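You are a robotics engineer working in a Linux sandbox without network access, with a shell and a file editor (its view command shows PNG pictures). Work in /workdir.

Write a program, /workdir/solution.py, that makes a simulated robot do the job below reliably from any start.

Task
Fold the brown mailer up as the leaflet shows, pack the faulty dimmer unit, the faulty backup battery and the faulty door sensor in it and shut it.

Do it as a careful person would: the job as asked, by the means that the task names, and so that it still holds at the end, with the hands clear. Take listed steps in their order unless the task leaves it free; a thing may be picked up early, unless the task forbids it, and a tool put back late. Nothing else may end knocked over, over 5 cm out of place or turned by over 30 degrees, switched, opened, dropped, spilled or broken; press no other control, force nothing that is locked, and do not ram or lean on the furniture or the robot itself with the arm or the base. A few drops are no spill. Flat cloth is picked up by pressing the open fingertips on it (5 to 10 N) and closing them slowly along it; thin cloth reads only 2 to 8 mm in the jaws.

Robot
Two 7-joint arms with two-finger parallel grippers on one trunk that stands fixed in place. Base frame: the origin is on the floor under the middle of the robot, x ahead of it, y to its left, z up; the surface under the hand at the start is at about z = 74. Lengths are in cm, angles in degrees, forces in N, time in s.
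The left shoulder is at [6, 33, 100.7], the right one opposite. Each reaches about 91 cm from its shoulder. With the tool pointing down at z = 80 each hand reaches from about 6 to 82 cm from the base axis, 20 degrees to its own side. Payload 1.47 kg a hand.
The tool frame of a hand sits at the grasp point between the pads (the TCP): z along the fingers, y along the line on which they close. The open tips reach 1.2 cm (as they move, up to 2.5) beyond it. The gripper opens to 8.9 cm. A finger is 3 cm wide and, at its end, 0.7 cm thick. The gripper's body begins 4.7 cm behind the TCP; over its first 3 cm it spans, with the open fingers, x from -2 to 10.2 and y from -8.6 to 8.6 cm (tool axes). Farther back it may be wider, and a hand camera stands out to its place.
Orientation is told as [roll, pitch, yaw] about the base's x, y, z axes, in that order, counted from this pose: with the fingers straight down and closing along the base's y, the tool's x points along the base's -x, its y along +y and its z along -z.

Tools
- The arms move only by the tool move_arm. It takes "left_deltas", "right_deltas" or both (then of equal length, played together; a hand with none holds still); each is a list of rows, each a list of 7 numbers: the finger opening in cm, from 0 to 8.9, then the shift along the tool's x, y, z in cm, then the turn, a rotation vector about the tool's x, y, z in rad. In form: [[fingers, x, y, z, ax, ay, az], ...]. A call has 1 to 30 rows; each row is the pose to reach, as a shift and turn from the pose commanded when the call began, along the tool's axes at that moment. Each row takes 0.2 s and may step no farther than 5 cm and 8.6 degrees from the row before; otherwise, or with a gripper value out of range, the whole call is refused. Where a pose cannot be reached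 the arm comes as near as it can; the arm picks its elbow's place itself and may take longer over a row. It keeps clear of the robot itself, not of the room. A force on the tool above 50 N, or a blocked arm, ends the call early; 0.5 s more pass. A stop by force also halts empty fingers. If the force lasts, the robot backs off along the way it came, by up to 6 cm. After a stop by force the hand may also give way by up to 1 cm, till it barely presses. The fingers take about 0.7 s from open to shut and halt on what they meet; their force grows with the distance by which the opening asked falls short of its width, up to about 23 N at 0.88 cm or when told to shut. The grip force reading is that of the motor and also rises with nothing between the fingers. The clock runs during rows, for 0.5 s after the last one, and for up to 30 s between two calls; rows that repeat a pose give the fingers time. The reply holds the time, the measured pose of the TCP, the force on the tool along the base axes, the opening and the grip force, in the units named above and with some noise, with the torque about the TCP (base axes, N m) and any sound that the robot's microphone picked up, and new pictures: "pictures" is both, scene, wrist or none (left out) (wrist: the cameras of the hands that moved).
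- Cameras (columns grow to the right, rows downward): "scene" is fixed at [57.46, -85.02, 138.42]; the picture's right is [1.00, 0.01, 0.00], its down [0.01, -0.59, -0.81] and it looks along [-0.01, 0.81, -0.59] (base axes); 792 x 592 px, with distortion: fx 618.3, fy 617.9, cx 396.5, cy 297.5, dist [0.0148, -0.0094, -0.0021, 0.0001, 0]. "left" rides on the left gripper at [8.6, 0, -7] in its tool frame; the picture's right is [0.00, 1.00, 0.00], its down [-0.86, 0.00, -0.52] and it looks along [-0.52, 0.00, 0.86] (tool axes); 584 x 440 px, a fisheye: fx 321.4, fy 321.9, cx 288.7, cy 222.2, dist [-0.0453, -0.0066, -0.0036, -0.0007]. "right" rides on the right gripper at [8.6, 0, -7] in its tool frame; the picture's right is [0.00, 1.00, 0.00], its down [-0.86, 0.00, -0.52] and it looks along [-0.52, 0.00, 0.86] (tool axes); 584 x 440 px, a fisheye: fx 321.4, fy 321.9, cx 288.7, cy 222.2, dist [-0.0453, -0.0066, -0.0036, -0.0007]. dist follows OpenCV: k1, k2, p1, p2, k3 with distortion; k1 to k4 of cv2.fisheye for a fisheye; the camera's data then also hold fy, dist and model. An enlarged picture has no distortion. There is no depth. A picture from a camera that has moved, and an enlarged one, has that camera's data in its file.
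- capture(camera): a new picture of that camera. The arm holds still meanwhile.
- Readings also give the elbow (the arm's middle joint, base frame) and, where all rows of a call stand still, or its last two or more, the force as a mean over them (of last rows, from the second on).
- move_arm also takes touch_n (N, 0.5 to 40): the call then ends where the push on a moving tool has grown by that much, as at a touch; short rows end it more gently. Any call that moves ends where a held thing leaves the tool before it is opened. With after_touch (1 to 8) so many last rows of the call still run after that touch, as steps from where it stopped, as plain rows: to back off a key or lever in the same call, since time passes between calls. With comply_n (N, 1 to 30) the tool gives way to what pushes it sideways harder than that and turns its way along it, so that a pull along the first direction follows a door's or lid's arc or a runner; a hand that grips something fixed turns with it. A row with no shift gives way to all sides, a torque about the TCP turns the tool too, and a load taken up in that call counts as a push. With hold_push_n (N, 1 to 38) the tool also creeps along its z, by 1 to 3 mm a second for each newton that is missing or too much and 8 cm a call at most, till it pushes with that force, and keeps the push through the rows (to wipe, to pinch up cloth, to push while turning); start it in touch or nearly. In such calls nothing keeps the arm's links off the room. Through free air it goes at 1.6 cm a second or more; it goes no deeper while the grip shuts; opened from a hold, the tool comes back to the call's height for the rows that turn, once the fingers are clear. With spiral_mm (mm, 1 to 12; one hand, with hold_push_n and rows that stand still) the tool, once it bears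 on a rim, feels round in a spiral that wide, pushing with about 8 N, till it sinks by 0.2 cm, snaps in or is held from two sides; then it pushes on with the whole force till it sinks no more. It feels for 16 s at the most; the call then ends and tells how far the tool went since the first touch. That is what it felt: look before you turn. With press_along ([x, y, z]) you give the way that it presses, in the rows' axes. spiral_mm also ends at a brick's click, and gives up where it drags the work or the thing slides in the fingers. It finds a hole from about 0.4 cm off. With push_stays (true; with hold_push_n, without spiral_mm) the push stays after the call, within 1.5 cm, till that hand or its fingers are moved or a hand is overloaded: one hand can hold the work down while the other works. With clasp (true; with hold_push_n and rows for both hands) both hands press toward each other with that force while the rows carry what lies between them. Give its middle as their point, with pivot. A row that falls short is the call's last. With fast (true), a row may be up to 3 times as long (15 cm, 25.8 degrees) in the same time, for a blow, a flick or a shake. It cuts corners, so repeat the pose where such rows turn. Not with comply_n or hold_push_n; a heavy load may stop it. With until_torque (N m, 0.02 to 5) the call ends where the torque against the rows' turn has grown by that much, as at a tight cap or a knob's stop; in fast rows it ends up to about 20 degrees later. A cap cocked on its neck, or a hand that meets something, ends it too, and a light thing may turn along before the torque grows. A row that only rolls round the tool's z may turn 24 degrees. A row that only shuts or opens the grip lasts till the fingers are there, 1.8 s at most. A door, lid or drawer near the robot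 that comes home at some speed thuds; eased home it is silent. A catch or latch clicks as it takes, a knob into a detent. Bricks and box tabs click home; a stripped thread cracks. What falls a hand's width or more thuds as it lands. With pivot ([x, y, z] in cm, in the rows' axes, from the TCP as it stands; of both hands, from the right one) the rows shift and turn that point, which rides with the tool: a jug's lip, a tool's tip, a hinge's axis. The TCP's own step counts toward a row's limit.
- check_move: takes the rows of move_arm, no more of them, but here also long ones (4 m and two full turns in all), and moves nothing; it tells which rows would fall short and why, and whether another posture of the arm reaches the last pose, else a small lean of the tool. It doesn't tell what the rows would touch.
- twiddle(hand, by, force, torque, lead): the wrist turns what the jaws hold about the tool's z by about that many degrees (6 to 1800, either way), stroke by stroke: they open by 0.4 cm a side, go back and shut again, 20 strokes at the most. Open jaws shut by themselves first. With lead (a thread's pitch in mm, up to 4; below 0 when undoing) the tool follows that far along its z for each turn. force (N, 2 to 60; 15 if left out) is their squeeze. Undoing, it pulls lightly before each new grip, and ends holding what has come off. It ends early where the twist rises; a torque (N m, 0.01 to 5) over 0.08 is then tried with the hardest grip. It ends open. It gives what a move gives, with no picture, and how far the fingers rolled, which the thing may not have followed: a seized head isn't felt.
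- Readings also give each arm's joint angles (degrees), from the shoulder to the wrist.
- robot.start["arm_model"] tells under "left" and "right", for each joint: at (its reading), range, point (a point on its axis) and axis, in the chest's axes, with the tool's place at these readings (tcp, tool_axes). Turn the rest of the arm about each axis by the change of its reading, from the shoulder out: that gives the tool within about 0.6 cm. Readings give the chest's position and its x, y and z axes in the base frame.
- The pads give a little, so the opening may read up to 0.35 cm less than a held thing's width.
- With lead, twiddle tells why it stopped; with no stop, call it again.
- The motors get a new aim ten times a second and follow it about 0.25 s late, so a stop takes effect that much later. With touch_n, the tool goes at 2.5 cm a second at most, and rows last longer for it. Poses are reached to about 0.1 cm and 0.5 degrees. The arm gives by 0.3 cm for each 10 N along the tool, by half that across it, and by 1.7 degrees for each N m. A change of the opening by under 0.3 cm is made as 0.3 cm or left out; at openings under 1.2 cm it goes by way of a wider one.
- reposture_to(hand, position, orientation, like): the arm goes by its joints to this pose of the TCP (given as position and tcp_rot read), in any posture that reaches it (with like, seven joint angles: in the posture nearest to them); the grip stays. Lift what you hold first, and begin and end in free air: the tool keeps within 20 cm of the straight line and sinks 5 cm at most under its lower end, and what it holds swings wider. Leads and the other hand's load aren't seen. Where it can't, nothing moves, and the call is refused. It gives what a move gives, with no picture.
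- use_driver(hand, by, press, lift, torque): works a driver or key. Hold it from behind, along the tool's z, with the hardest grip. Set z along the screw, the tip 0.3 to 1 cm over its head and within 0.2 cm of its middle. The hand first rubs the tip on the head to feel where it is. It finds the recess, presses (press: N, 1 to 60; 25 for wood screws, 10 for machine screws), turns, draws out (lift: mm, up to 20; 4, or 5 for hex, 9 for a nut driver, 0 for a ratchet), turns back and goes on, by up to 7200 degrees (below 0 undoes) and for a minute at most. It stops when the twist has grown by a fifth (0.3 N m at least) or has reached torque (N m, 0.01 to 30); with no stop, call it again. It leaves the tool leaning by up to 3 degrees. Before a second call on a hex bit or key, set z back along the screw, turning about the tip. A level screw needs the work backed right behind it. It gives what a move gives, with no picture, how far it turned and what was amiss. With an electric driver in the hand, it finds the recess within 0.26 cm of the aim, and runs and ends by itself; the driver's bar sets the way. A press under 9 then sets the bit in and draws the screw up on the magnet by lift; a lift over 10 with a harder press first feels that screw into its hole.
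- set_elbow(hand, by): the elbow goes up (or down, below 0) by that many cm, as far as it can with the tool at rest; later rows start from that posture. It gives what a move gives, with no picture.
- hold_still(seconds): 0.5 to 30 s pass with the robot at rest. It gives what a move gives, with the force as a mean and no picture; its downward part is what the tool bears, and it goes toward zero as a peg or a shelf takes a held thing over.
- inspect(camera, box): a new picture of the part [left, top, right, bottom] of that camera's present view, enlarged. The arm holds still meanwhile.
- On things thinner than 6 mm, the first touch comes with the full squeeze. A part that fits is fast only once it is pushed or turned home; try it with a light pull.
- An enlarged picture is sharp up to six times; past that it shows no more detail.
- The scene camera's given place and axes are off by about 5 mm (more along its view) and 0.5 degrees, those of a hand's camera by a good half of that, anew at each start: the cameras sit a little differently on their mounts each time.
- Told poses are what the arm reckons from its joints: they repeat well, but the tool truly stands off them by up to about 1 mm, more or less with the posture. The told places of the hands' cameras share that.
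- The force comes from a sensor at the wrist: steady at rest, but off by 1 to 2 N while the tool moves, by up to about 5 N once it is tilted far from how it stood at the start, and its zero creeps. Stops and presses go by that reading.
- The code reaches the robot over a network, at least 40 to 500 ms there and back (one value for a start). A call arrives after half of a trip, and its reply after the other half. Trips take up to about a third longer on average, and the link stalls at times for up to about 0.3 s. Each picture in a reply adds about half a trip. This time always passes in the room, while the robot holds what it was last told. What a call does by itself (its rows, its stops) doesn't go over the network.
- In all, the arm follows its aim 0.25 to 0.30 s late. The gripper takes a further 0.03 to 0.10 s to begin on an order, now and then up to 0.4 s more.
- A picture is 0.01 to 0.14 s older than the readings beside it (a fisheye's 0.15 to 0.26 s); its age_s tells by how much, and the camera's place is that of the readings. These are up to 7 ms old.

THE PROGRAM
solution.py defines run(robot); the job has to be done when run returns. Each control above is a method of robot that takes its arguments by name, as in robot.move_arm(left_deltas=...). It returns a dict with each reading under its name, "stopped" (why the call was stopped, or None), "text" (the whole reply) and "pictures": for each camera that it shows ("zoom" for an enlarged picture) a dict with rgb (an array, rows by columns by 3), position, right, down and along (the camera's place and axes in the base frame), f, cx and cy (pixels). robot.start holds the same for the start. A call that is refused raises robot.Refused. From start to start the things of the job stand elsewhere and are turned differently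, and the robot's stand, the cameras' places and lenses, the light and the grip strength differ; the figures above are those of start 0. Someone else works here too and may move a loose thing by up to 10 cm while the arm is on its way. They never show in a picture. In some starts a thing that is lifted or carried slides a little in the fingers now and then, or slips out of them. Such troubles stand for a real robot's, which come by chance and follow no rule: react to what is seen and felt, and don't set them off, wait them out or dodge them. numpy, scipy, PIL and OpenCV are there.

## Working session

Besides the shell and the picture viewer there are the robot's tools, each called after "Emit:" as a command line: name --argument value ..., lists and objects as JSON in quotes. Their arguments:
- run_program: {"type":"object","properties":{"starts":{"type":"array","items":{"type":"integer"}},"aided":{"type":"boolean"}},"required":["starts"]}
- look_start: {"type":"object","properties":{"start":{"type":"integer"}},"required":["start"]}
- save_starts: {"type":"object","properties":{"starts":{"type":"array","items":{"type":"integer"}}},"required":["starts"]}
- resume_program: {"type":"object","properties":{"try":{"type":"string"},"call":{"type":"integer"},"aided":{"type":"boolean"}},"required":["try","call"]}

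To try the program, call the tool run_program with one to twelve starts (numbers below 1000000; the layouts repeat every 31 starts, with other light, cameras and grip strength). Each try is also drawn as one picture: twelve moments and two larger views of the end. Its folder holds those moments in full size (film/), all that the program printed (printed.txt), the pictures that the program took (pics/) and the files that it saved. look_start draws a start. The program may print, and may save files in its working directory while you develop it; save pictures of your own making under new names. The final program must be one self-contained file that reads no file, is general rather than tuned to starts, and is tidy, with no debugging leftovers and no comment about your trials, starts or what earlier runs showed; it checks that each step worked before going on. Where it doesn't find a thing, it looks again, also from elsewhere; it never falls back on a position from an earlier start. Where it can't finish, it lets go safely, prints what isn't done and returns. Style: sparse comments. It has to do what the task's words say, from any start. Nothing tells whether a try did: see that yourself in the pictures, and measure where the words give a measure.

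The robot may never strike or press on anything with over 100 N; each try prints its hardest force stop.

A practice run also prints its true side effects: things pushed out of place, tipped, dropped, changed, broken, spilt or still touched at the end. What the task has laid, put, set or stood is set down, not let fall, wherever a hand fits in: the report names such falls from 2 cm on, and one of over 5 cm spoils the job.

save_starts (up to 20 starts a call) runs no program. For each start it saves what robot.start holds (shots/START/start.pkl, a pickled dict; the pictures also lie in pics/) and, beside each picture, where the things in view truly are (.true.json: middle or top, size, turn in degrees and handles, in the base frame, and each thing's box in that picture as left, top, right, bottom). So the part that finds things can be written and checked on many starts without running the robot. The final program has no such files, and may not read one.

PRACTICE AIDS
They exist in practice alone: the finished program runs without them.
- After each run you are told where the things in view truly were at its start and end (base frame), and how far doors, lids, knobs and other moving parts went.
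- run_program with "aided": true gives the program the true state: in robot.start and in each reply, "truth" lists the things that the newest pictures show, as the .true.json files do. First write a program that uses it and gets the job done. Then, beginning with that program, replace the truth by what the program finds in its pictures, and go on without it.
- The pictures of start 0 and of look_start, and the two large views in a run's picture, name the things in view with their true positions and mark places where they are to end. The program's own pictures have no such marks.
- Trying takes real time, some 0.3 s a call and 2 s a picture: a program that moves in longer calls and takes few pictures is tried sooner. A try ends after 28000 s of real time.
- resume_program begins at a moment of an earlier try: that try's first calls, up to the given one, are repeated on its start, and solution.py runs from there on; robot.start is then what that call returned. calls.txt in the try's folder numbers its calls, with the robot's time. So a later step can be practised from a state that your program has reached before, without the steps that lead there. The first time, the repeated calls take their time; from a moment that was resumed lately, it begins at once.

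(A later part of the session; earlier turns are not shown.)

View /workdir/v/a.png

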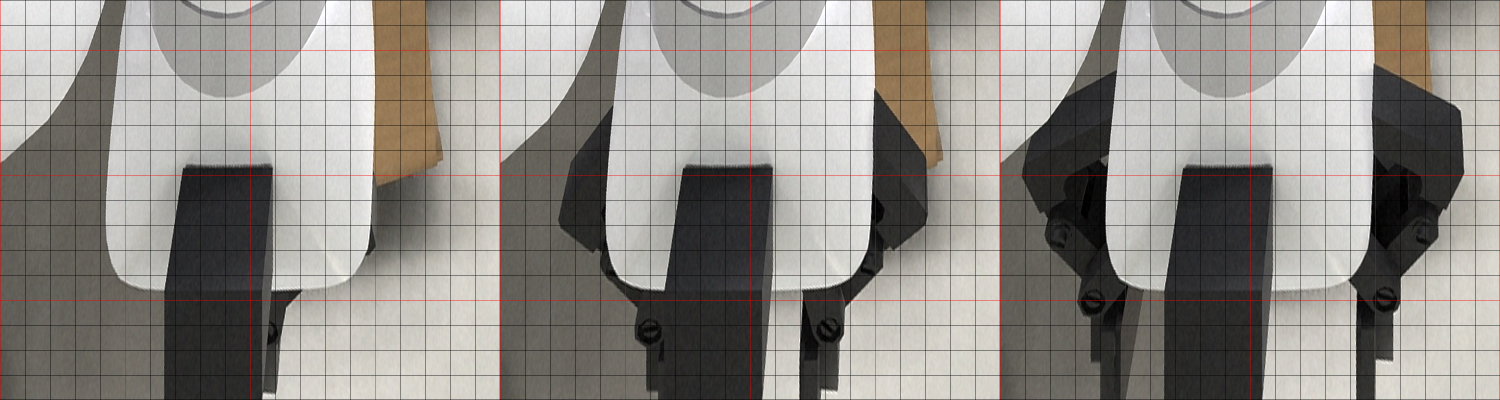

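```bash
cd /workdir; ls; ls dev; ls runs | tail -30
```

```text
dev
pics
runs
shots
solution.py
start0
v
build.sh
cam.py
chk.py
crop.py
dbg.py
dry.sh
e1.py
e2.py
e3.py
e4.py
e5.py
e6.py
f1.py
lg.sh
lib.py
lib0.py
mont.py
r1.py
r2.py
r3.py
003_start21
004_start13
005_start13
006_start13
007_start13
008_start13
009_start13
011_start261
012_start261
013_start261
014_start261
015_start261
016_start261
017_start261
018_start261
019_start261
020_start261
021_start261
022_start261
023_start261
024_start261
```

```bash
cd /workdir; cat dev/lib.py; echo ------; cat dev/dbg.py; echo ------; cat dev/f1.py; echo -----; cat dev/r1.py; cat dev/r2.py; cat dev/build.sh dev/lg.sh dev/dry.sh
```

```text
import re

import numpy as np
import cv2
from scipy.spatial.transform import Rotation as Rot

TABLE = 74.0
CARD = 0.3
UP = np.array([0.0, 0.0, 1.0])
DOWN = np.diag([-1.0, 1.0, -1.0])
HANDS = ('left', 'right')
SIDE = {'left': -1, 'right': 1}
OTHER = {'left': 'right', 'right': 'left'}


class Failed(Exception):
    pass


def unit(v):
    v = np.asarray(v, float)
    return v / np.linalg.norm(v)


def cs(deg):
    return np.cos(np.radians(deg)), np.sin(np.radians(deg))


def rot(axis, deg):
    return Rot.from_rotvec(unit(axis) * np.radians(deg)).as_matrix()


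def rpy(r, p, y):
    return Rot.from_euler('xyz', [r, p, y], degrees=True).as_matrix() @ DOWN


def orient(z, x):
    z = unit(z)
    x = unit(np.asarray(x, float) - z * np.dot(x, z))
    return np.column_stack([x, np.cross(z, x), z])


class Pose:
    def __init__(self, p, R, w):
        self.p, self.R, self.w = np.array(p, float), np.array(R, float), float(w)

    def moved(self, d):
        return Pose(self.p + d, self.R, self.w)

    def up(self, d):
        return self.moved(UP * d)

    def back(self, d):
        return self.moved(-self.R[:, 2] * d)

    def width(self, w):
        return Pose(self.p, self.R, w)

    def turned(self, about, axis, deg):
        Q = rot(axis, deg)
        return Pose(about + Q @ (self.p - about), Q @ self.R, self.w)


def tip_length(w):
    return np.sqrt(5.5 ** 2 - (w / 2 - 0.9) ** 2) - 2.98


def tip_pose(X, R, w=0.0, x=0.0, y=0.0):
    """The pose that puts the point (x, y) of the fingertips' plane at X."""
    return Pose(np.asarray(X, float) - R @ [x, y, tip_length(w)], R, w)


def touching(X, R, n, w=0.0):
    """The pose that puts the fingertips' foremost point along n at X."""
    t = np.clip(8 * R.T @ n, -1, 1)
    return tip_pose(X, R, w, 1.5 * t[0], (w / 2 + 0.68) * t[1])


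def blend(a, b, t):
    v = Rot.from_matrix(b.R @ a.R.T).as_rotvec()
    return Pose(a.p + (b.p - a.p) * t, Rot.from_rotvec(v * t).as_matrix() @ a.R, b.w)


class Arms:
    def __init__(self, robot):
        self.robot, self.last = robot, robot.start
        self.cmd = {h: self.measured(h) for h in HANDS}

    def measured(self, h):
        return Pose(self.last[h + '_position'], rpy(*self.last[h + '_tcp_rot']), min(8.9, self.last[h + '_width']))

    def force(self, h):
        return np.array(self.last[h + '_force'])

    def go(self, paths, cm=4.0, deg=8.0, carrying=False, **options):
        """Move through absolute waypoints, given for one hand or for both."""
        paths = {h: [p] if isinstance(p, Pose) else list(p) for h, p in paths.items()}
        rows, at = {h: [] for h in paths}, dict(self.cmd)
        for i in range(max(map(len, paths.values()))):
            to = {h: p[min(i, len(p) - 1)] for h, p in paths.items()}
            need = max(max(np.linalg.norm(to[h].p - at[h].p) / cm,
                           np.degrees(Rot.from_matrix(to[h].R @ at[h].R.T).magnitude()) / deg) for h in paths)
            k = max(1, int(np.ceil(need - 0.02)))
            for h in paths:
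                rows[h] += [blend(at[h], to[h], (j + 1) / k) for j in range(k)]
            at = to
        while any(rows.values()):
            deltas = {}
            for h in paths:
                c = self.cmd[h]
                deltas[h + '_deltas'] = [[float(np.clip(q.w, 0, 8.9)), *(c.R.T @ (q.p - c.p)).tolist(),
                                          *Rot.from_matrix(c.R.T @ q.R).as_rotvec().tolist()] for q in rows[h][:30]]
            self.last = self.robot.move_arm(**deltas, **options)
            stop = self.last['stopped'] or ''
            row = re.search(r'row (\d+)', stop)
            done = int(row.group(1)) if row else 30
            for h in paths:
                self.cmd[h], rows[h] = rows[h][:done][-1], rows[h][done:]
                if stop or 'hold_push_n' in options:
                    self.settle(h)
            if 'left the tool' in stop and not carrying and any(rows.values()):
                return self.go(rows, cm, deg, **options)
            if stop:
                break
        return self.last

    def wait(self, seconds):
        self.last = self.robot.hold_still(seconds=seconds)

    def settle(self, *hands):
        for h in hands:
            self.cmd[h] = self.measured(h).width(self.cmd[h].w)

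    def posture(self, h, pose):
        """Go through free air to a pose, with the elbow up and the wrist unwound."""
        swing = Rot.align_vectors([-UP], [pose.R[:, 2]])[0]
        x = swing.apply(pose.R[:, 0])
        spin = (-SIDE[h] * np.degrees(np.arctan2(-x[1], -x[0])) + 30) % 360 - 30
        turn = np.degrees(np.arctan2(33 + SIDE[h] * pose.p[1], pose.p[0] - 6))
        out = np.clip(60 - turn - spin, 0, 55)
        like = [turn - out, 10 + 0.6 * out, 1.2 * out, 120, -0.7 * out, 55, np.clip(turn + spin - 180, -150, 160)]
        angles = Rot.from_matrix(pose.R @ DOWN).as_euler('xyz', degrees=True)
        self.last = self.robot.reposture_to(hand=h, position=pose.p.tolist(), orientation=angles.tolist(), like=np.array(like).tolist())
        self.settle(h)

    def enter(self, h, pose):
        """Reach a pose by way of the hand's own side, where it has room to turn."""
        at = self.cmd[h]
        side = np.array([50.0, -29.0 * SIDE[h], TABLE + 24])
        if np.linalg.norm(at.p - side) > 3:
            self.go({h: [Pose([at.p[0], side[1], max(at.p[2], TABLE + 12)], at.R, at.w), Pose(side, at.R, pose.w)]}, cm=4.8)
        self.posture(h, Pose(side, pose.R, pose.w))
        self.go({h: [Pose([pose.p[0], side[1], max(pose.p[2], TABLE + 12)], pose.R, pose.w), pose]}, cm=4.8)

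    def press(self, h, pose, newtons):
        """Bear down on the card with about that force; pose is the touching pose."""
        self.go({h: [pose.up(1.0), pose.up(0.3), pose, pose.up(-0.3), pose.up(-0.3)]}, cm=2.5)
        for _ in range(4):
            missing = newtons - self.force(h)[2]
            if missing < 2.5:
                return
            self.go({h: [self.cmd[h].up(-missing / 30)] * 2})


class Frame:
    def __init__(self, x, y, yaw):
        self.o, self.R, self.yaw = np.array([x, y, TABLE]), rot(UP, yaw), yaw
        self.U, self.V = self.R[:, 0], self.R[:, 1]

    def at(self, u, v, z):
        return self.o + self.R @ [u, v, z]

    def hand(self, lean_u, lean_v, camera):
        """Orientation whose wrist leans toward +u and +v by these angles, with the camera toward that side."""
        return self.R @ orient(-unit([np.tan(np.radians(lean_u)), np.tan(np.radians(lean_v)), 1]), camera)
------

import os
DX = float(os.environ.get('DX', 0))
JOINTS = False
LOG = open('log.txt', 'w')


def to_rpy(R):
    import warnings
    with warnings.catch_warnings():
        warnings.simplefilter('ignore')
        return Rot.from_matrix(R @ DOWN).as_euler('xyz', degrees=True)


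def note(*a):
    print(*a, file=LOG); LOG.flush()


def show(A, tag='', hands=HANDS):
    r = A.last
    s = f"{tag} t={r['time_s']}"
    for h in ([hands] if isinstance(hands, str) else hands):
        m = A.measured(h)
        e = m.p - A.cmd[h].p
        ea = np.degrees(Rot.from_matrix(m.R @ A.cmd[h].R.T).magnitude())
        s += f" | {h[0].upper()}" + (f" e{np.linalg.norm(e):.1f} {ea:.0f}d" if np.linalg.norm(e) > 0.25 or ea > 1.2 else '')
        s += (' F' + ','.join(f'{a:.0f}' for a in r[h + '_force']) if np.abs(r[h + '_force']).max() > 2.5 else '') + f" w{r[h+'_width']:.2f}"
        if JOINTS:
            s += ' q' + ','.join(f'{a:.0f}' for a in r[h + '_joint angles'])
    if r['stopped']:
        s += ' STOP ' + (str(r['stopped'])[10:20] if 'as much as was asked' in r['stopped'] else str(r['stopped'])[:150])
    note(f'[{getattr(A.robot, "n", 0)}]', s)


SHORT = {'left': 'L', 'right': 'R', 'front': 'F', 'back': 'B', 'wall': 'w', 'ear': 'e', 'outer': 'o', 'inner': 'i', 'top': 't', 'lid': 'lid', 'wing': 'W', 'tuck': 'tuck', 'flap': ''}
SEEN = {}


def truth(A, tag='', cam='scene', r=None, full=False):
    r = r or A.robot.capture(camera=cam)
    out, s = {}, ''
    for t in r.get('truth') or []:
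        n = t['name']
        if n == 'brown mailer':
            s = f"box {t['centre']} {t['yaw']:.0f}" + (f" tilt {t['tilt']}" if t['tilt'] else '')
            out['box'] = t
        elif 'now' in t:
            out[''.join(SHORT[w] for w in n.split()[2:])] = t['now']
        elif 'centre' in t:
            out[n] = t
    ch = {k: v for k, v in out.items() if isinstance(v, float) and (abs(v) > 1.4 if full else abs(v - SEEN.get(k, 0)) > 0.9)}
    SEEN.update(ch)
    if 'Bw' not in out:
        s += ' (Bw?)'
    note('   T', tag, s, ' '.join(f'{k}={v:.0f}' for k, v in sorted(ch.items())))
    return out


def true_frame(A, F=None, tag='', cam='scene'):
    t = truth(A, tag, cam).get('box')
    if t is None:
        return F or Frame(52.3 + DX, 3.9, -90.4)
    return Frame(t['centre'][0], t['centre'][1], t['yaw'])


def zoom_at(A, X, r=12):
    p = A.robot.start['pictures'].get('scene') or A.robot.capture(camera='scene')['pictures'].get('scene')
    d = np.array(X) - p['position']
    z = d @ p['along']
    u, v = p['cx'] + p['f'] * (d @ p['right']) / z, p['cy'] + p['f'] * (d @ p['down']) / z
    k = p['f'] * r / z
    return A.robot.inspect(camera='scene', box=[int(max(0, u - k * 1.33)), int(max(0, v - k)), int(min(792, u + k * 1.33)), int(min(592, v + k))])


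class Spy:
    def __init__(self, robot):
        self.robot, self.start, self.Refused, self.n = robot, robot.start, robot.Refused, 0

    def __getattr__(self, k):
        def call(**kw):
            r = getattr(self.robot, k)(**kw)
            self.n += 1
            if k not in ('capture', 'inspect'):
                for l in r['text'].split('\n'):
                    if l and not l.startswith(('left_', 'right_', 'time_s', 'chest', 'left joints', 'right joints', 'picture')) and 'as much as was asked' not in l:
                        note('     #', self.n, k, l[:110])
            return r
        return call
------


def hold_flap(A, F, h):
    s = SIDE[h]
    pose = tip_pose(F.at(18.5 * s, 0, CARD), F.hand(25 * s, 0, [s, 0, 0]), 8.0, 1.5, 0)
    A.enter(h, pose.up(8))
    A.press(h, pose, 18)
    show(A, 'flap held', h)


def back_wall(A, F):
    def push(angle, r, u, yaw, pitch):
        c, s = cs(angle)
        n = UP * c - F.V * s
        R = orient((-F.U * cs(yaw)[0] - F.V * cs(yaw)[1]) * cs(pitch)[0] - UP * cs(pitch)[1], UP)
        return touching(F.at(u, 5.41, 0.15) + (F.V * c + UP * s) * r - n * 0.15, R, n)
    R = F.hand(0, -30, [0, -1, 0])
    lever = tip_pose(F.at(0, -11.5, CARD), R, 8.0, 1.5, 0)
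    under = lambda u: push(31, 14, u, 0, 3)
    A.enter('left', lever.up(10))
    A.enter('right', under(22).up(6))
    A.go({'left': lever.up(0.5), 'right': under(17)})
    A.go({'left': lever.up(-2.5)}, cm=0.4); truth(A, 'seesaw')
    A.go({'right': under(9)}, cm=2)
    A.go({'left': [lever.up(-2), lever.up(-1.5), lever.up(-1), lever.up(-0.5), lever, lever.up(5)]}, cm=2); truth(A, 'under')
    base = tip_pose(F.at(0, -1.5, CARD), R, 8.0, 1.5, 0)
    A.go({'left': [base.up(4), base.up(3), base.up(2)]})
    A.press('left', base, 16); show(A, 'held', 'left'); truth(A, 'held')
    way = [(40, 14, 9, 0, 0), (50, 13.5, 8.5, 5, 0), (60, 13.5, 8.5, 10, 0), (75, 13.5, 8.5, 20, 0), (90, 13.5, 8, 25, 0), (105, 13, 7.5, 25, 5),
           (120, 12, 7, 25, 10), (132, 10, 6, 20, 25), (138, 8, 5, 10, 40), (141, 6.5, 4, 5, 50)]
    A.go({'right': [push(*k) for k in way[:6] + way[4:0:-1]]}, cm=1.8)
    A.go({'left': [base.up(2), base.moved(-F.V * 6 + UP * 8), base.moved(-F.U * 22 - F.V * 6 + UP * 10)]})
    hold_flap(A, F, 'left')
    F = true_frame(A, F, 'flap held')
    flat = push(*way[-1]).up(-2.6)
    A.go({'right': [push(*k) for k in way[2:]] + [flat.up(k) for k in (2, 1.5, 1, 0.5, 0)]}, cm=1.5); show(A, 'fold', 'right'); truth(A, 'fold')
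    for _ in range(3):
        short = A.measured('right').p[2] - flat.p[2]
        if short > 0.1 and A.force('right')[2] < 32:
            A.go({'right': [A.cmd['right'].up(-min(short, 0.5))] * 3}); show(A, 'fold', 'right'); truth(A, 'fold')
    A.wait(8); show(A, 'fold', 'right'); truth(A, 'fold')
    A.go({'right': [push(*k) for k in way[:2:-1]] + [push(75, 13.5, 18, 5, 0)]}, cm=1.8)
    A.go({'left': A.cmd['left'].up(8)})
    return true_frame(A, F, 'rest')


def wall_grip(F, h, angle=90, w=0.0, over=3.8):
    """The front wall's edge, raised to that angle, lies on the front finger's pad."""
    s, lean = SIDE[h], min(28, 90 - angle)
    R = rot(F.U, lean) @ F.hand(20 * s, 0, [s, 0, 0])
    edge = F.at(6.2 * s, -5.41 - 7.2 * cs(angle)[0], 0.15 + 7.2 * cs(angle)[1])
    inward = rot(F.U, lean) @ F.V
    return tip_pose(edge + inward * (w / 2 - 0.15 * min(w, 1)), R, w).back(-over)


def front_wall(A, F):
    base = tip_pose(F.at(4, -0.5, CARD), F.hand(30, 0, [1, 0, 0]), 0.0, 1.5, 0)
    A.enter('right', base.back(9).moved(-F.V * 2)); truth(A, 'in')
    A.go({'right': base.back(3)})
    A.press('right', base, 20); show(A, 'base held', 'right')
    F = true_frame(A, F, 'held')
    start = wall_grip(F, 'left', 0, 8.9, 2.4).moved(-F.V * 2.6)
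    A.enter('left', start.up(9))
    way = [wall_grip(F, 'left', a, 8.9 - max(0, a - 30) / 12, 2.4 + max(0, a - 50) / 28) for a in range(0, 91, 6)]
    A.go({'left': [start, start.moved(F.V * 1.8)] + way}, cm=2); show(A, 'swept'); truth(A, 'swept')
    A.go({'left': [wall_grip(F, 'left', 90, w) for w in (3, 2, 1, 0, 0, 0)]}); show(A, 'pinched'); truth(A, 'pinched')
    A.go({'right': [base.up(1), base.back(10)]}); show(A, 'free', 'left'); truth(A, 'free')
    return F


def ears(A, F, h):
    s = SIDE[h]
    corners = np.array([[x, y, 0] for x in (-1.5, 1.5) for y in (-0.68, 0.68)] + [[x, y, -0.9] for x in (-0.8, 0.8) for y in (-1.3, 1.3)])

    def push(end, angle):
        c, k = cs(angle)
        d, n = F.U * s * c - F.V * end * k, -F.U * s * k - F.V * end * c
        R, height = F.hand(15 * s, 0, [s, 0, 0]), 3.2
        if end > 0:
            heading = lambda deg: F.U * s * cs(deg)[0] - F.V * cs(deg)[1]
            lean, height = np.interp(angle, (40, 90), (45, 22)), np.interp(angle, (60, 160), (2.5, 1.3))
            R = orient(-heading(np.clip(angle, 0, 80)) * cs(lean)[1] - UP * cs(lean)[0], heading(np.clip(angle, 0, 52)))
        depth = corners @ R.T @ n
        along = np.average(corners @ R.T @ d, weights=np.exp(4 * depth))
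        return tip_pose(F.at(8.5 * s, 5.41 * end, height) + d * (np.interp(angle, (40, 90), (3.9, 3.3)) - along) - n * (0.15 + depth.max()), R)
    start = push(1, 0).moved(F.V * 6.5)
    A.enter(h, start.moved(F.U * s * 10 + UP * 3))
    for end, way in ((1, [start]),
                     (-1, [push(-1, 0).moved(F.U * s * 4 + F.V * k) for k in (5, -1.5)] + [push(-1, -20)])):
        A.go({h: way + [push(end, a) for a in range(0, 161, 10)]}, cm=3); A.wait(3); show(A, 'ear', h); truth(A, 'ear')
        A.go({h: [push(end, a) for a in range(135, 74, -15)] + [push(end, 75).moved(F.U * s * 3)]}); truth(A, 'ear rest')


def nudge_back(A, F, h):
    s = SIDE[h]
    at = lambda u, v: tip_pose(F.at(u * s, v, 13.0), F.hand(45 * s, 0, [s, 0, 0]))
    A.go({h: [at(21, -4), at(21, 11.5), at(12, 11.5)]}); truth(A, 'before')
    A.go({h: at(12, 6.2)}, cm=1.0); A.wait(4); show(A, 'nudge', h); truth(A, 'nudge', h)
    A.go({h: [at(12, 9), at(21, 9)]}); truth(A, 'after', h)


def take_wall(A, F, h):
    grip = wall_grip(F, h, 90, 0.0)
    wide = Pose(grip.p, grip.R, 3.0)
    A.enter(h, wide.back(7))
    A.go({h: [wide, grip, grip, grip, grip]}, cm=2); show(A, 'both on wall')
    let_go(A, OTHER[h])


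def let_go(A, h, w=4.0, back=8):
    at = A.cmd[h].width(w)
    A.go({h: [at, at, at, at.back(back)]}, cm=3)


def side_wall(A, F, h):
    s, other = SIDE[h], OTHER[h]

    def finger(a, z, lean, w, y):
        """The leading finger's point y from its pad (toward its back) goes to (a, z)."""
        R = F.hand(lean * s, 0, [0, -1, 0])
        inward = -np.sign(R[:, 1] @ F.U * s)
        return tip_pose(F.at(a * s, -1.6, z), R, w, 0, inward * (w / 2 + y))

    def lift(angle, rise=0.0):
        c, k = cs(angle)
        lean, w = 35 - 10 * angle / 90, np.clip((angle - 30) / 6, 0, 8.9)
        if angle < 60:
            return finger(8.83 + 15.2 * c, 15.2 * k + rise, lean, w, 1.3).back(-2.4)
        return finger(8.98 + 12.9 * c, 12.9 * k, lean, w, 0.7)

    def roll(angle):
        c, k = cs(angle)
        lean = min(30, (180 - angle) / 2)
        w = min(8.9, 2 * 5.3 * cs((180 - angle) / 2)[1] + 1.6)
        return finger(8.83 - 0.85 * angle / 180 - 5.3 * k, 7.45 + 0.3 * k + 5.3 * c, lean, w, 0.7 * (angle < 90))
    level = A.cmd[other]
    tilted = lambda deg: level.turned(F.at(-8.83 * s, 0, 0), F.V, -s * deg)
    A.enter(h, lift(0, 3.2).moved(F.U * s * 2.5 + UP * 6))
    A.go({other: tilted(6), h: lift(0, 3.2).moved(F.U * s * 2.5)}, cm=2, deg=2)
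    A.go({h: [lift(0, 3.2), lift(15), lift(20), lift(25), lift(30)], other: [tilted(k) for k in (6, 6, 4, 2, 0)]}, cm=1)
    A.go({h: [lift(a) for a in range(35, 91, 5)]}); truth(A, 'up', other)
    A.go({h: [roll(a) for a in range(10, 91, 10)]})
    A.go({h: [roll(a) for a in range(100, 151, 10)]})
    pinch = tip_pose(F.at(8.485 * s, -1.6, 1.8), F.hand(0, 0, [0, -1, 0]), 0.0)
    rocked = lambda deg, w=0: pinch.turned(F.at(8.485 * s, 0, 1.8), F.V, s * deg).width(w)
    A.go({h: [roll(155), roll(160)]}); truth(A, '160', other)
    A.go({h: [tip_pose(F.at(7.6 * s, -1.6, 1.8), pinch.R, 3.0), tip_pose(F.at(7.8 * s, -1.6, 1.8), pinch.R, 2.4)]})
    A.go({h: [pinch.moved(-F.U * s * 0.3)] * 4})
    A.go({h: [rocked(k) for k in (2, 4, 6, 8, 8)]})
    A.go({h: [rocked(k) for k in (6, 3, 0, 0)]})
    A.go({h: [rocked(k).up(-0.3) for k in (-2, -4, -6, -6)]}); show(A, 'inward'); truth(A, 'inward')
    A.go({h: [pinch.up(-0.3)] * 2})
-----


def run(robot):
    A = Arms(Spy(robot))
    F = true_frame(A)
    F = back_wall(A, F)
    F = front_wall(A, F)
    if SEEN.get('Fw', 0) < 70 and not isinstance(robot, globals().get('Dry', int)):
        return
    ears(A, F, 'right')
    take_wall(A, F, 'right')
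    ears(A, F, 'left')
    nudge_back(A, F, 'left')
    truth(A, 'ears', full=True)
    side_wall(A, F, 'left')
    zoom_at(A, F.at(-7, 0, 4), 9)
    let_go(A, 'right'); truth(A, 'right off')
    side_wall(A, F, 'right')
    zoom_at(A, F.at(7, 0, 4), 9)
    let_go(A, 'right'); truth(A, 'right off')
    let_go(A, 'left')
    zoom_at(A, F.at(0, 0, 6), 15)
    truth(A, 'end', full=True)


def run(robot):
    A = Arms(Spy(robot))
    A.cmd['left'].w = A.cmd['right'].w = 0
    F = true_frame(A)
    ears(A, F, 'right')
    take_wall(A, F, 'right')
    ears(A, F, 'left')
    nudge_back(A, F, 'left')
    truth(A, 'ears', full=True)
    side_wall(A, F, 'left')
    let_go(A, 'right'); truth(A, 'right off')
    side_wall(A, F, 'right')
    let_go(A, 'right'); truth(A, 'right off')
    let_go(A, 'left')
    zoom_at(A, F.at(0, 0, 6), 15)
    truth(A, 'end', full=True)
#!/bin/bash
cd /workdir/dev; cat "$@" > ../solution.py
#!/bin/bash
d=$(ls -d /workdir/runs/*/ | sort | tail -1); echo $d; cut -c1-${1:-200} $d/log.txt; tail -5 $d/printed.txt | cut -c1-300
#!/bin/bash
mkdir -p /tmp/dry; cd /tmp/dry; cat /workdir/solution.py /workdir/dev/chk.py > d.py; python3 d.py $1 && grep -B1 '!!' log.txt | cut -c1-120
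```

```bash
cd /workdir; ls runs/023_start261 runs/023_start261/film runs/023_start261/pics | head -80; cat runs/023_start261/log.txt | cut -c1-160 | tail -70; cat dev/cam.py dev/crop.py; sed -n 1,200p dev/chk.py
```

```text
runs/023_start261:
calls.txt
film
film.png
log.txt
pics
printed.txt
solution.py

runs/023_start261/film:
00_107s.png
01_122s.png
02_128s.png
03_140s.png
04_171s.png
05_176s.png
06_188s.png
07_200s.png
08_229s.png
09_258s.png
10_266s.png
11_269s.png

runs/023_start261/pics:
078_scene.json
078_scene.png
086_scene.json
086_scene.png
088_scene.json
088_scene.png
092_scene.json
092_scene.png
094_scene.json
094_scene.png
108_scene.json
108_scene.png
110_scene.json
110_scene.png
114_scene.json
114_scene.png
116_scene.json
116_scene.png
118_scene.json
118_scene.png
121_left.json
121_left.png
123_left.json
123_left.png
124_scene.json
124_scene.png
132_right.json
132_right.png
136_right.json
136_right.png
143_scene.json
143_scene.png
146_scene.json
146_scene.png
154_left.json
154_left.png
158_left.json
158_left.png
165_scene.json
165_scene.png
168_scene.json
168_scene.png
170_scene.json
170_scene.png
171_zoom.json
171_zoom.png
172_scene.json
172_scene.png
   T  box [51.1, 5.8, 74.2] -92 Bw=91 Fw=89 LBe=-39 LFe=1 RBe=-39
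[6] ear t=125.3 | R w0.00
   T ear box [51.2, 5.9, 74.2] -92 Bw=84 RBe=151
   T ear rest box [51.1, 5.8, 74.2] -92 RBe=86 RFe=-1
[11] ear t=138.2 | R w0.00
   T ear box [51.1, 5.8, 74.2] -92 RFe=158
   T ear rest box [51.1, 5.8, 74.2] -92 RFe=90
[18] both on wall t=153.7 | L w0.32 | R w0.32
[24] ear t=174.3 | L w0.00
   T ear box [51.3, 5.7, 74.2] -93 Bw=83 LBe=152 LFe=-1
   T ear rest box [51.3, 5.8, 74.2] -92 LBe=88
[29] ear t=186.5 | L w0.00
   T ear box [51.2, 5.8, 74.2] -92 LFe=160
   T ear rest box [51.3, 5.8, 74.2] -92 LFe=92
     # 33 move_arm left hand out of reach, approached as far as the arm can: row 8 (row 8: joint 6 at its end (1 is at the should
   T before box [51.3, 5.8, 74.2] -92 
[36] nudge t=198.6 | L e9.1 0d w0.00
   T nudge box [51.3, 5.8, 74.2] -92 
   T after box [51.3, 5.8, 74.2] -92 
   T ears box [51.3, 5.8, 74.2] -92 Bw=84 Fw=89 LBe=88 LFe=92 RBe=86 RFe=90
     # 41 move_arm left hand out of reach, approached as far as the arm can: row 1 (row 1: joint 6 at its end (1 is at the should
   T up box [51.2, 5.8, 74.2] -92 LBe=89 Liw=5 Low=87 Lwt=5
   T 160 box [51.3, 5.9, 74.2] -92 tilt 1 LFe=89 Liw=66 Low=89 Lwt=92
     # 56 move_arm heard: click, click
[56] inward t=228.4 | L e0.3 1d F-1,5,8 w1.19 | R e0.3 0d w0.32
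   T inward box [51.3, 5.7, 74.1] -92 LBe=90 Liw=101 Low=90 Lwt=80
   T right off box [51.3, 5.7, 74.1] -92 Bw=88
   T up box [51.3, 5.7, 74.2] -92 (Bw?) Riw=5 Row=87 Rwt=6
   T 160 box [51.3, 5.6, 74.1] -92 (Bw?) RBe=89 Riw=58 Row=89 Rwt=98
     # 75 move_arm heard: click, click
[76] inward t=261.8 | L e0.3 0d F0,3,6 w0.93 | R e0.4 1d F-2,-6,7 w1.19
   T inward box [51.3, 5.9, 74.1] -92 Bw=89 Riw=100 Row=90 Rwt=81
   T right off box [51.3, 5.8, 74.1] -92 (Bw?) Riw=99
   T end box [51.3, 5.8, 74.1] -92 (Bw?) LFe=90 Liw=100 Low=90 Lwt=80 RBe=90 RFe=90 Riw=99 Row=90 Rwt=81
import numpy as np, cv2, json
def load(png):
    p=json.load(open(png[:-4]+'.json'))
    for k in ('position','right','down','along'): p[k]=np.array(p[k],float)
    p['rgb']=cv2.imread(png)[:,:,::-1].copy()
    return p
def project(p,X):
    X=np.asarray(X,float); d=X-p['position']
    x,y,z=d@p['right'],d@p['down'],d@p['along']
    k=p.get('dist'); 
    if p.get('model')=='fisheye':
        r=np.hypot(x,y)+1e-9; t=np.arctan2(r,z); t2=t*t
        s=t*(1+t2*(k[0]+t2*(k[1]+t2*(k[2]+t2*k[3]))))/r
        a,b=x*s,y*s
    else:
        a,b=x/z,y/z
        if k is not None:
            r2=a*a+b*b; s=1+r2*(k[0]+r2*(k[1]+r2*k[4]))
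            a,b=a*s+2*k[2]*a*b+k[3]*(r2+2*a*a), b*s+k[2]*(r2+2*b*b)+2*k[3]*a*b
    return np.stack([p['cx']+p['f']*a,p['cy']+p.get('fy',p['f'])*b],-1)
def ortho(p,x0,x1,y0,y1,z,res):
    xs=np.arange(x1,x0,-res); ys=np.arange(y1,y0,-res)
    X,Y=np.meshgrid(xs,ys,indexing='ij')
    uv=project(p,np.stack([X,Y,np.full_like(X,z)],-1)).astype(np.float32)
    return cv2.remap(p['rgb'],uv[...,0],uv[...,1],cv2.INTER_LINEAR)
import sys,glob
from PIL import Image, ImageDraw
d=sorted(glob.glob('/workdir/runs/*/'))[-1] if sys.argv[1]=='last' else glob.glob('/workdir/runs/'+sys.argv[1]+'*/')[0]
box=tuple(map(int,sys.argv[2].split(','))); ns=sys.argv[3:]
k=min(3,1560/len(ns)/(box[2]-box[0])); w,h=int((box[2]-box[0])*k),int((box[3]-box[1])*k)
W=Image.new('RGB',(w*len(ns),h))
import os
fs=sorted(glob.glob(d+'pics/*_scene.png'))
for i,n in enumerate(ns):
    f=[x for x in fs if int(os.path.basename(x)[:3])>=int(n)][0]
    im=Image.open(f).convert('RGB').crop(box).resize((w,h),Image.LANCZOS).point(lambda v:min(255,int(v*1.35)))
    ImageDraw.Draw(im).text((4,4),os.path.basename(f),fill=(255,255,0)); W.paste(im,(w*i,0))
W.save('/workdir/v/a.png')

from scipy.spatial import cKDTree


def _box(x0, x1, y0, y1, z0, z1, s=0.8):
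    g = [np.linspace(a, b, max(2, int(abs(b - a) / s) + 2)) for a, b in ((x0, x1), (y0, y1), (z0, z1))]
    P = np.stack(np.meshgrid(*g, indexing='ij'), -1).reshape(-1, 3)
    on = np.zeros(len(P), bool)
    for k in range(3):
        on |= (P[:, k] == g[k][0]) | (P[:, k] == g[k][-1])
    return P[on]


_CLOUD = {}


def cloud(w):
    w = round(w * 2) / 2
    if w not in _CLOUD:
        t, e = tip_length(w), 5.1 + 3.65 * w / 8.9
        parts = {}
        parts['pad'] = np.vstack([_box(-1.6, 1.6, s * w / 2, s * (w / 2 + 0.68), t - 4.1, t, 0.5) for s in (-1, 1)])
        parts['rib'] = np.vstack([_box(-0.8, 0.8, s * w / 2, s * (w / 2 + 1.3), t - 5, t - 0.9, 0.5) for s in (-1, 1)])
        parts['link'] = np.vstack([_box(-1.5, 1.5, s * w / 2, s * e, t - 8.5, t - 5.9) for s in (-1, 1)])
        parts['body'] = np.vstack([_box(-2.6, 2.6, -5.1, 5.1, -4.7, -8), _box(-3.75, 3.75, -5.1, 5.1, -8, -15.3)])
        parts['black'] = _box(-5.7, -3.2, -2, 2, -8.3, -11.9)
        parts['cam'] = np.vstack([_box(7.7, 11, -1.8, 1.8, -6.6, -10), _box(3, 9, -1, 1, -10, -12)])
        a = np.linspace(0, 2 * np.pi, 24)
        parts['wrist'] = np.array([[4.8 * np.cos(k), 4.8 * np.sin(k), z] for k in a for z in np.arange(-30, -15, 1.2)])
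        _CLOUD[w] = np.vstack(list(parts.values())), np.concatenate([[k] * len(v) for k, v in parts.items()])
    return _CLOUD[w]


def clearance(a, b):
    (Pa, na), (Pb, nb) = cloud(a.w), cloud(b.w)
    d, i = cKDTree(Pb @ b.R.T + b.p).query(Pa @ a.R.T + a.p)
    k = d.argmin()
    return d[k], na[k], nb[i[k]]


class Kin:
    def __init__(self, m):
        self.at, self.lim = np.radians(m['at']), np.radians(m['range'])
        self.pt, self.ax = np.array(m['point']) + [0, 0, 100.7], np.array(m['axis'])
        self.tcp, self.axes = np.array(m['tcp']) + [0, 0, 100.7], np.array(m['tool_axes']).T
        self.q = self.at.copy()

    def fk(self, q):
        R, t, P, Ax = np.eye(3), np.zeros(3), [], []
        for p, a, d in zip(self.pt, self.ax, q - self.at):
            P.append(R @ p + t); Ax.append(R @ a)
            Q = Rot.from_rotvec(a * d).as_matrix()
            t = t + R @ (p - Q @ p); R = R @ Q
        return R @ self.tcp + t, R @ self.axes, np.array(P), np.array(Ax)

    def track(self, to):
        q = self.q
        mid, half = self.lim.mean(1), (self.lim[:, 1] - self.lim[:, 0]) / 2
        for it in range(40):
            p, R, P, Ax = self.fk(q)
            e = np.r_[to.p - p, 20 * Rot.from_matrix(to.R @ R.T).as_rotvec()]
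            if np.linalg.norm(e) < 0.03 and it > 2:
                break
            J = np.vstack([np.cross(Ax, p - P).T, 20 * Ax.T])
            x = (q - mid) / half
            W = np.diag(np.where(np.abs(x) > 0.985, 0.02, 1.0))
            Ji = W @ J.T @ np.linalg.inv(J @ W @ J.T + 1.0 * np.eye(6))
            g = -0.1 * x ** 7 * (it < 8)
            g[1] += 0.0
            dq = Ji @ e + (np.eye(7) - Ji @ J) @ g
            q = np.clip(q + dq * min(1, 0.2 / (np.abs(dq).max() + 1e-9)), *self.lim.T)
        self.q = q
        return np.linalg.norm(e), P


class Dry:
        pass

    def __init__(self, start):
        self.start, self.n = start, 0
        self.at = {h: Pose(start[h + '_position'], rpy(*start[h + '_tcp_rot']), 8.9) for h in HANDS}
        self.t = 0
        self.kin = {h: Kin(start['arm_model'][h]) for h in HANDS}

    def reply(self):
        r = dict(self.start, stopped=None, text='', time_s=round(self.t, 1))
        for h in HANDS:
            q = self.at[h]
            r[h + '_joint angles'] = np.degrees(self.kin[h].q).tolist()
            r.update({h + '_position': list(q.p.round(2).tolist()), h + '_tcp_rot': list(to_rpy(q.R)), h + '_width': q.w, h + '_force': [0, 0, 20.0 * float((cloud(q.w)[0] @ q.R.T + q.p)[:, 2].min() < TABLE + 0.25)]})
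        return r

    def move_arm(self, **kw):
        self.n += 1
        base = dict(self.at)
        n = len(kw.get('left_deltas') or kw.get('right_deltas'))
        self.t += 0.2 * n + 0.8
        worst, floor, miss = (99,), (99,), (0,)
        for i in range(n):
            for h in HANDS:
                if kw.get(h + '_deltas'):
                    r, c = kw[h + '_deltas'][i], base[h]
                    q = self.at[h] = Pose(c.p + c.R @ r[1:4], c.R @ Rot.from_rotvec(r[4:]).as_matrix(), r[0])
                    e, J = self.kin[h].track(q)
                    miss = max(miss, (round(float(e), 1), h, i, np.degrees(self.kin[h].q).round().tolist()))
                    floor = min(floor, (round(float(J[2:6, 2].min()) - TABLE - 5.5, 1), h, 'arm', i))
                    P, names = cloud(q.w)
                    X = P @ q.R.T + q.p
                    m = ((X[:, 0] > EDGE) | (X[:, 0] < 17)) & (names != 'pad') & (names != 'rib')
                    if m.any():
                        k = X[m, 2].argmin()
                        floor = min(floor, (round(float(X[m, 2][k]) - TABLE, 1), h, str(names[m][k]), i))
            c = clearance(self.at['left'], self.at['right'])
            worst = min(worst, (round(float(c[0]), 1), str(c[1]), str(c[2]), i))
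        if worst[0] < 3:
            note('   !! hands', self.n, worst)
        if miss[0] > 0.3:
            note('   !! reach', self.n, miss)
        if floor[0] < 0.3:
            note('   !! table', self.n, floor)
        return self.reply()

    def reposture_to(self, hand, position, orientation, like=None):
        self.n += 1
        self.t += 4
        q = self.at[hand] = Pose(position, rpy(*orientation), self.at[hand].w)
        K = self.kin[hand]
        K.q = np.radians(like).astype(float)
        for _ in range(3):
            e, J = K.track(q)
        if e > 0.3:
            note('   !! reposture', self.n, e)
        return self.reply()

    def __getattr__(self, k):
        return lambda **kw: self.reply()


EDGE = 45.7 + DX
if __name__ == '__main__':
    import pickle, sys
    run(Dry(pickle.load(open('/workdir/shots/%s/start.pkl' % (sys.argv[1] if len(sys.argv) > 1 else 261), 'rb'))))
```

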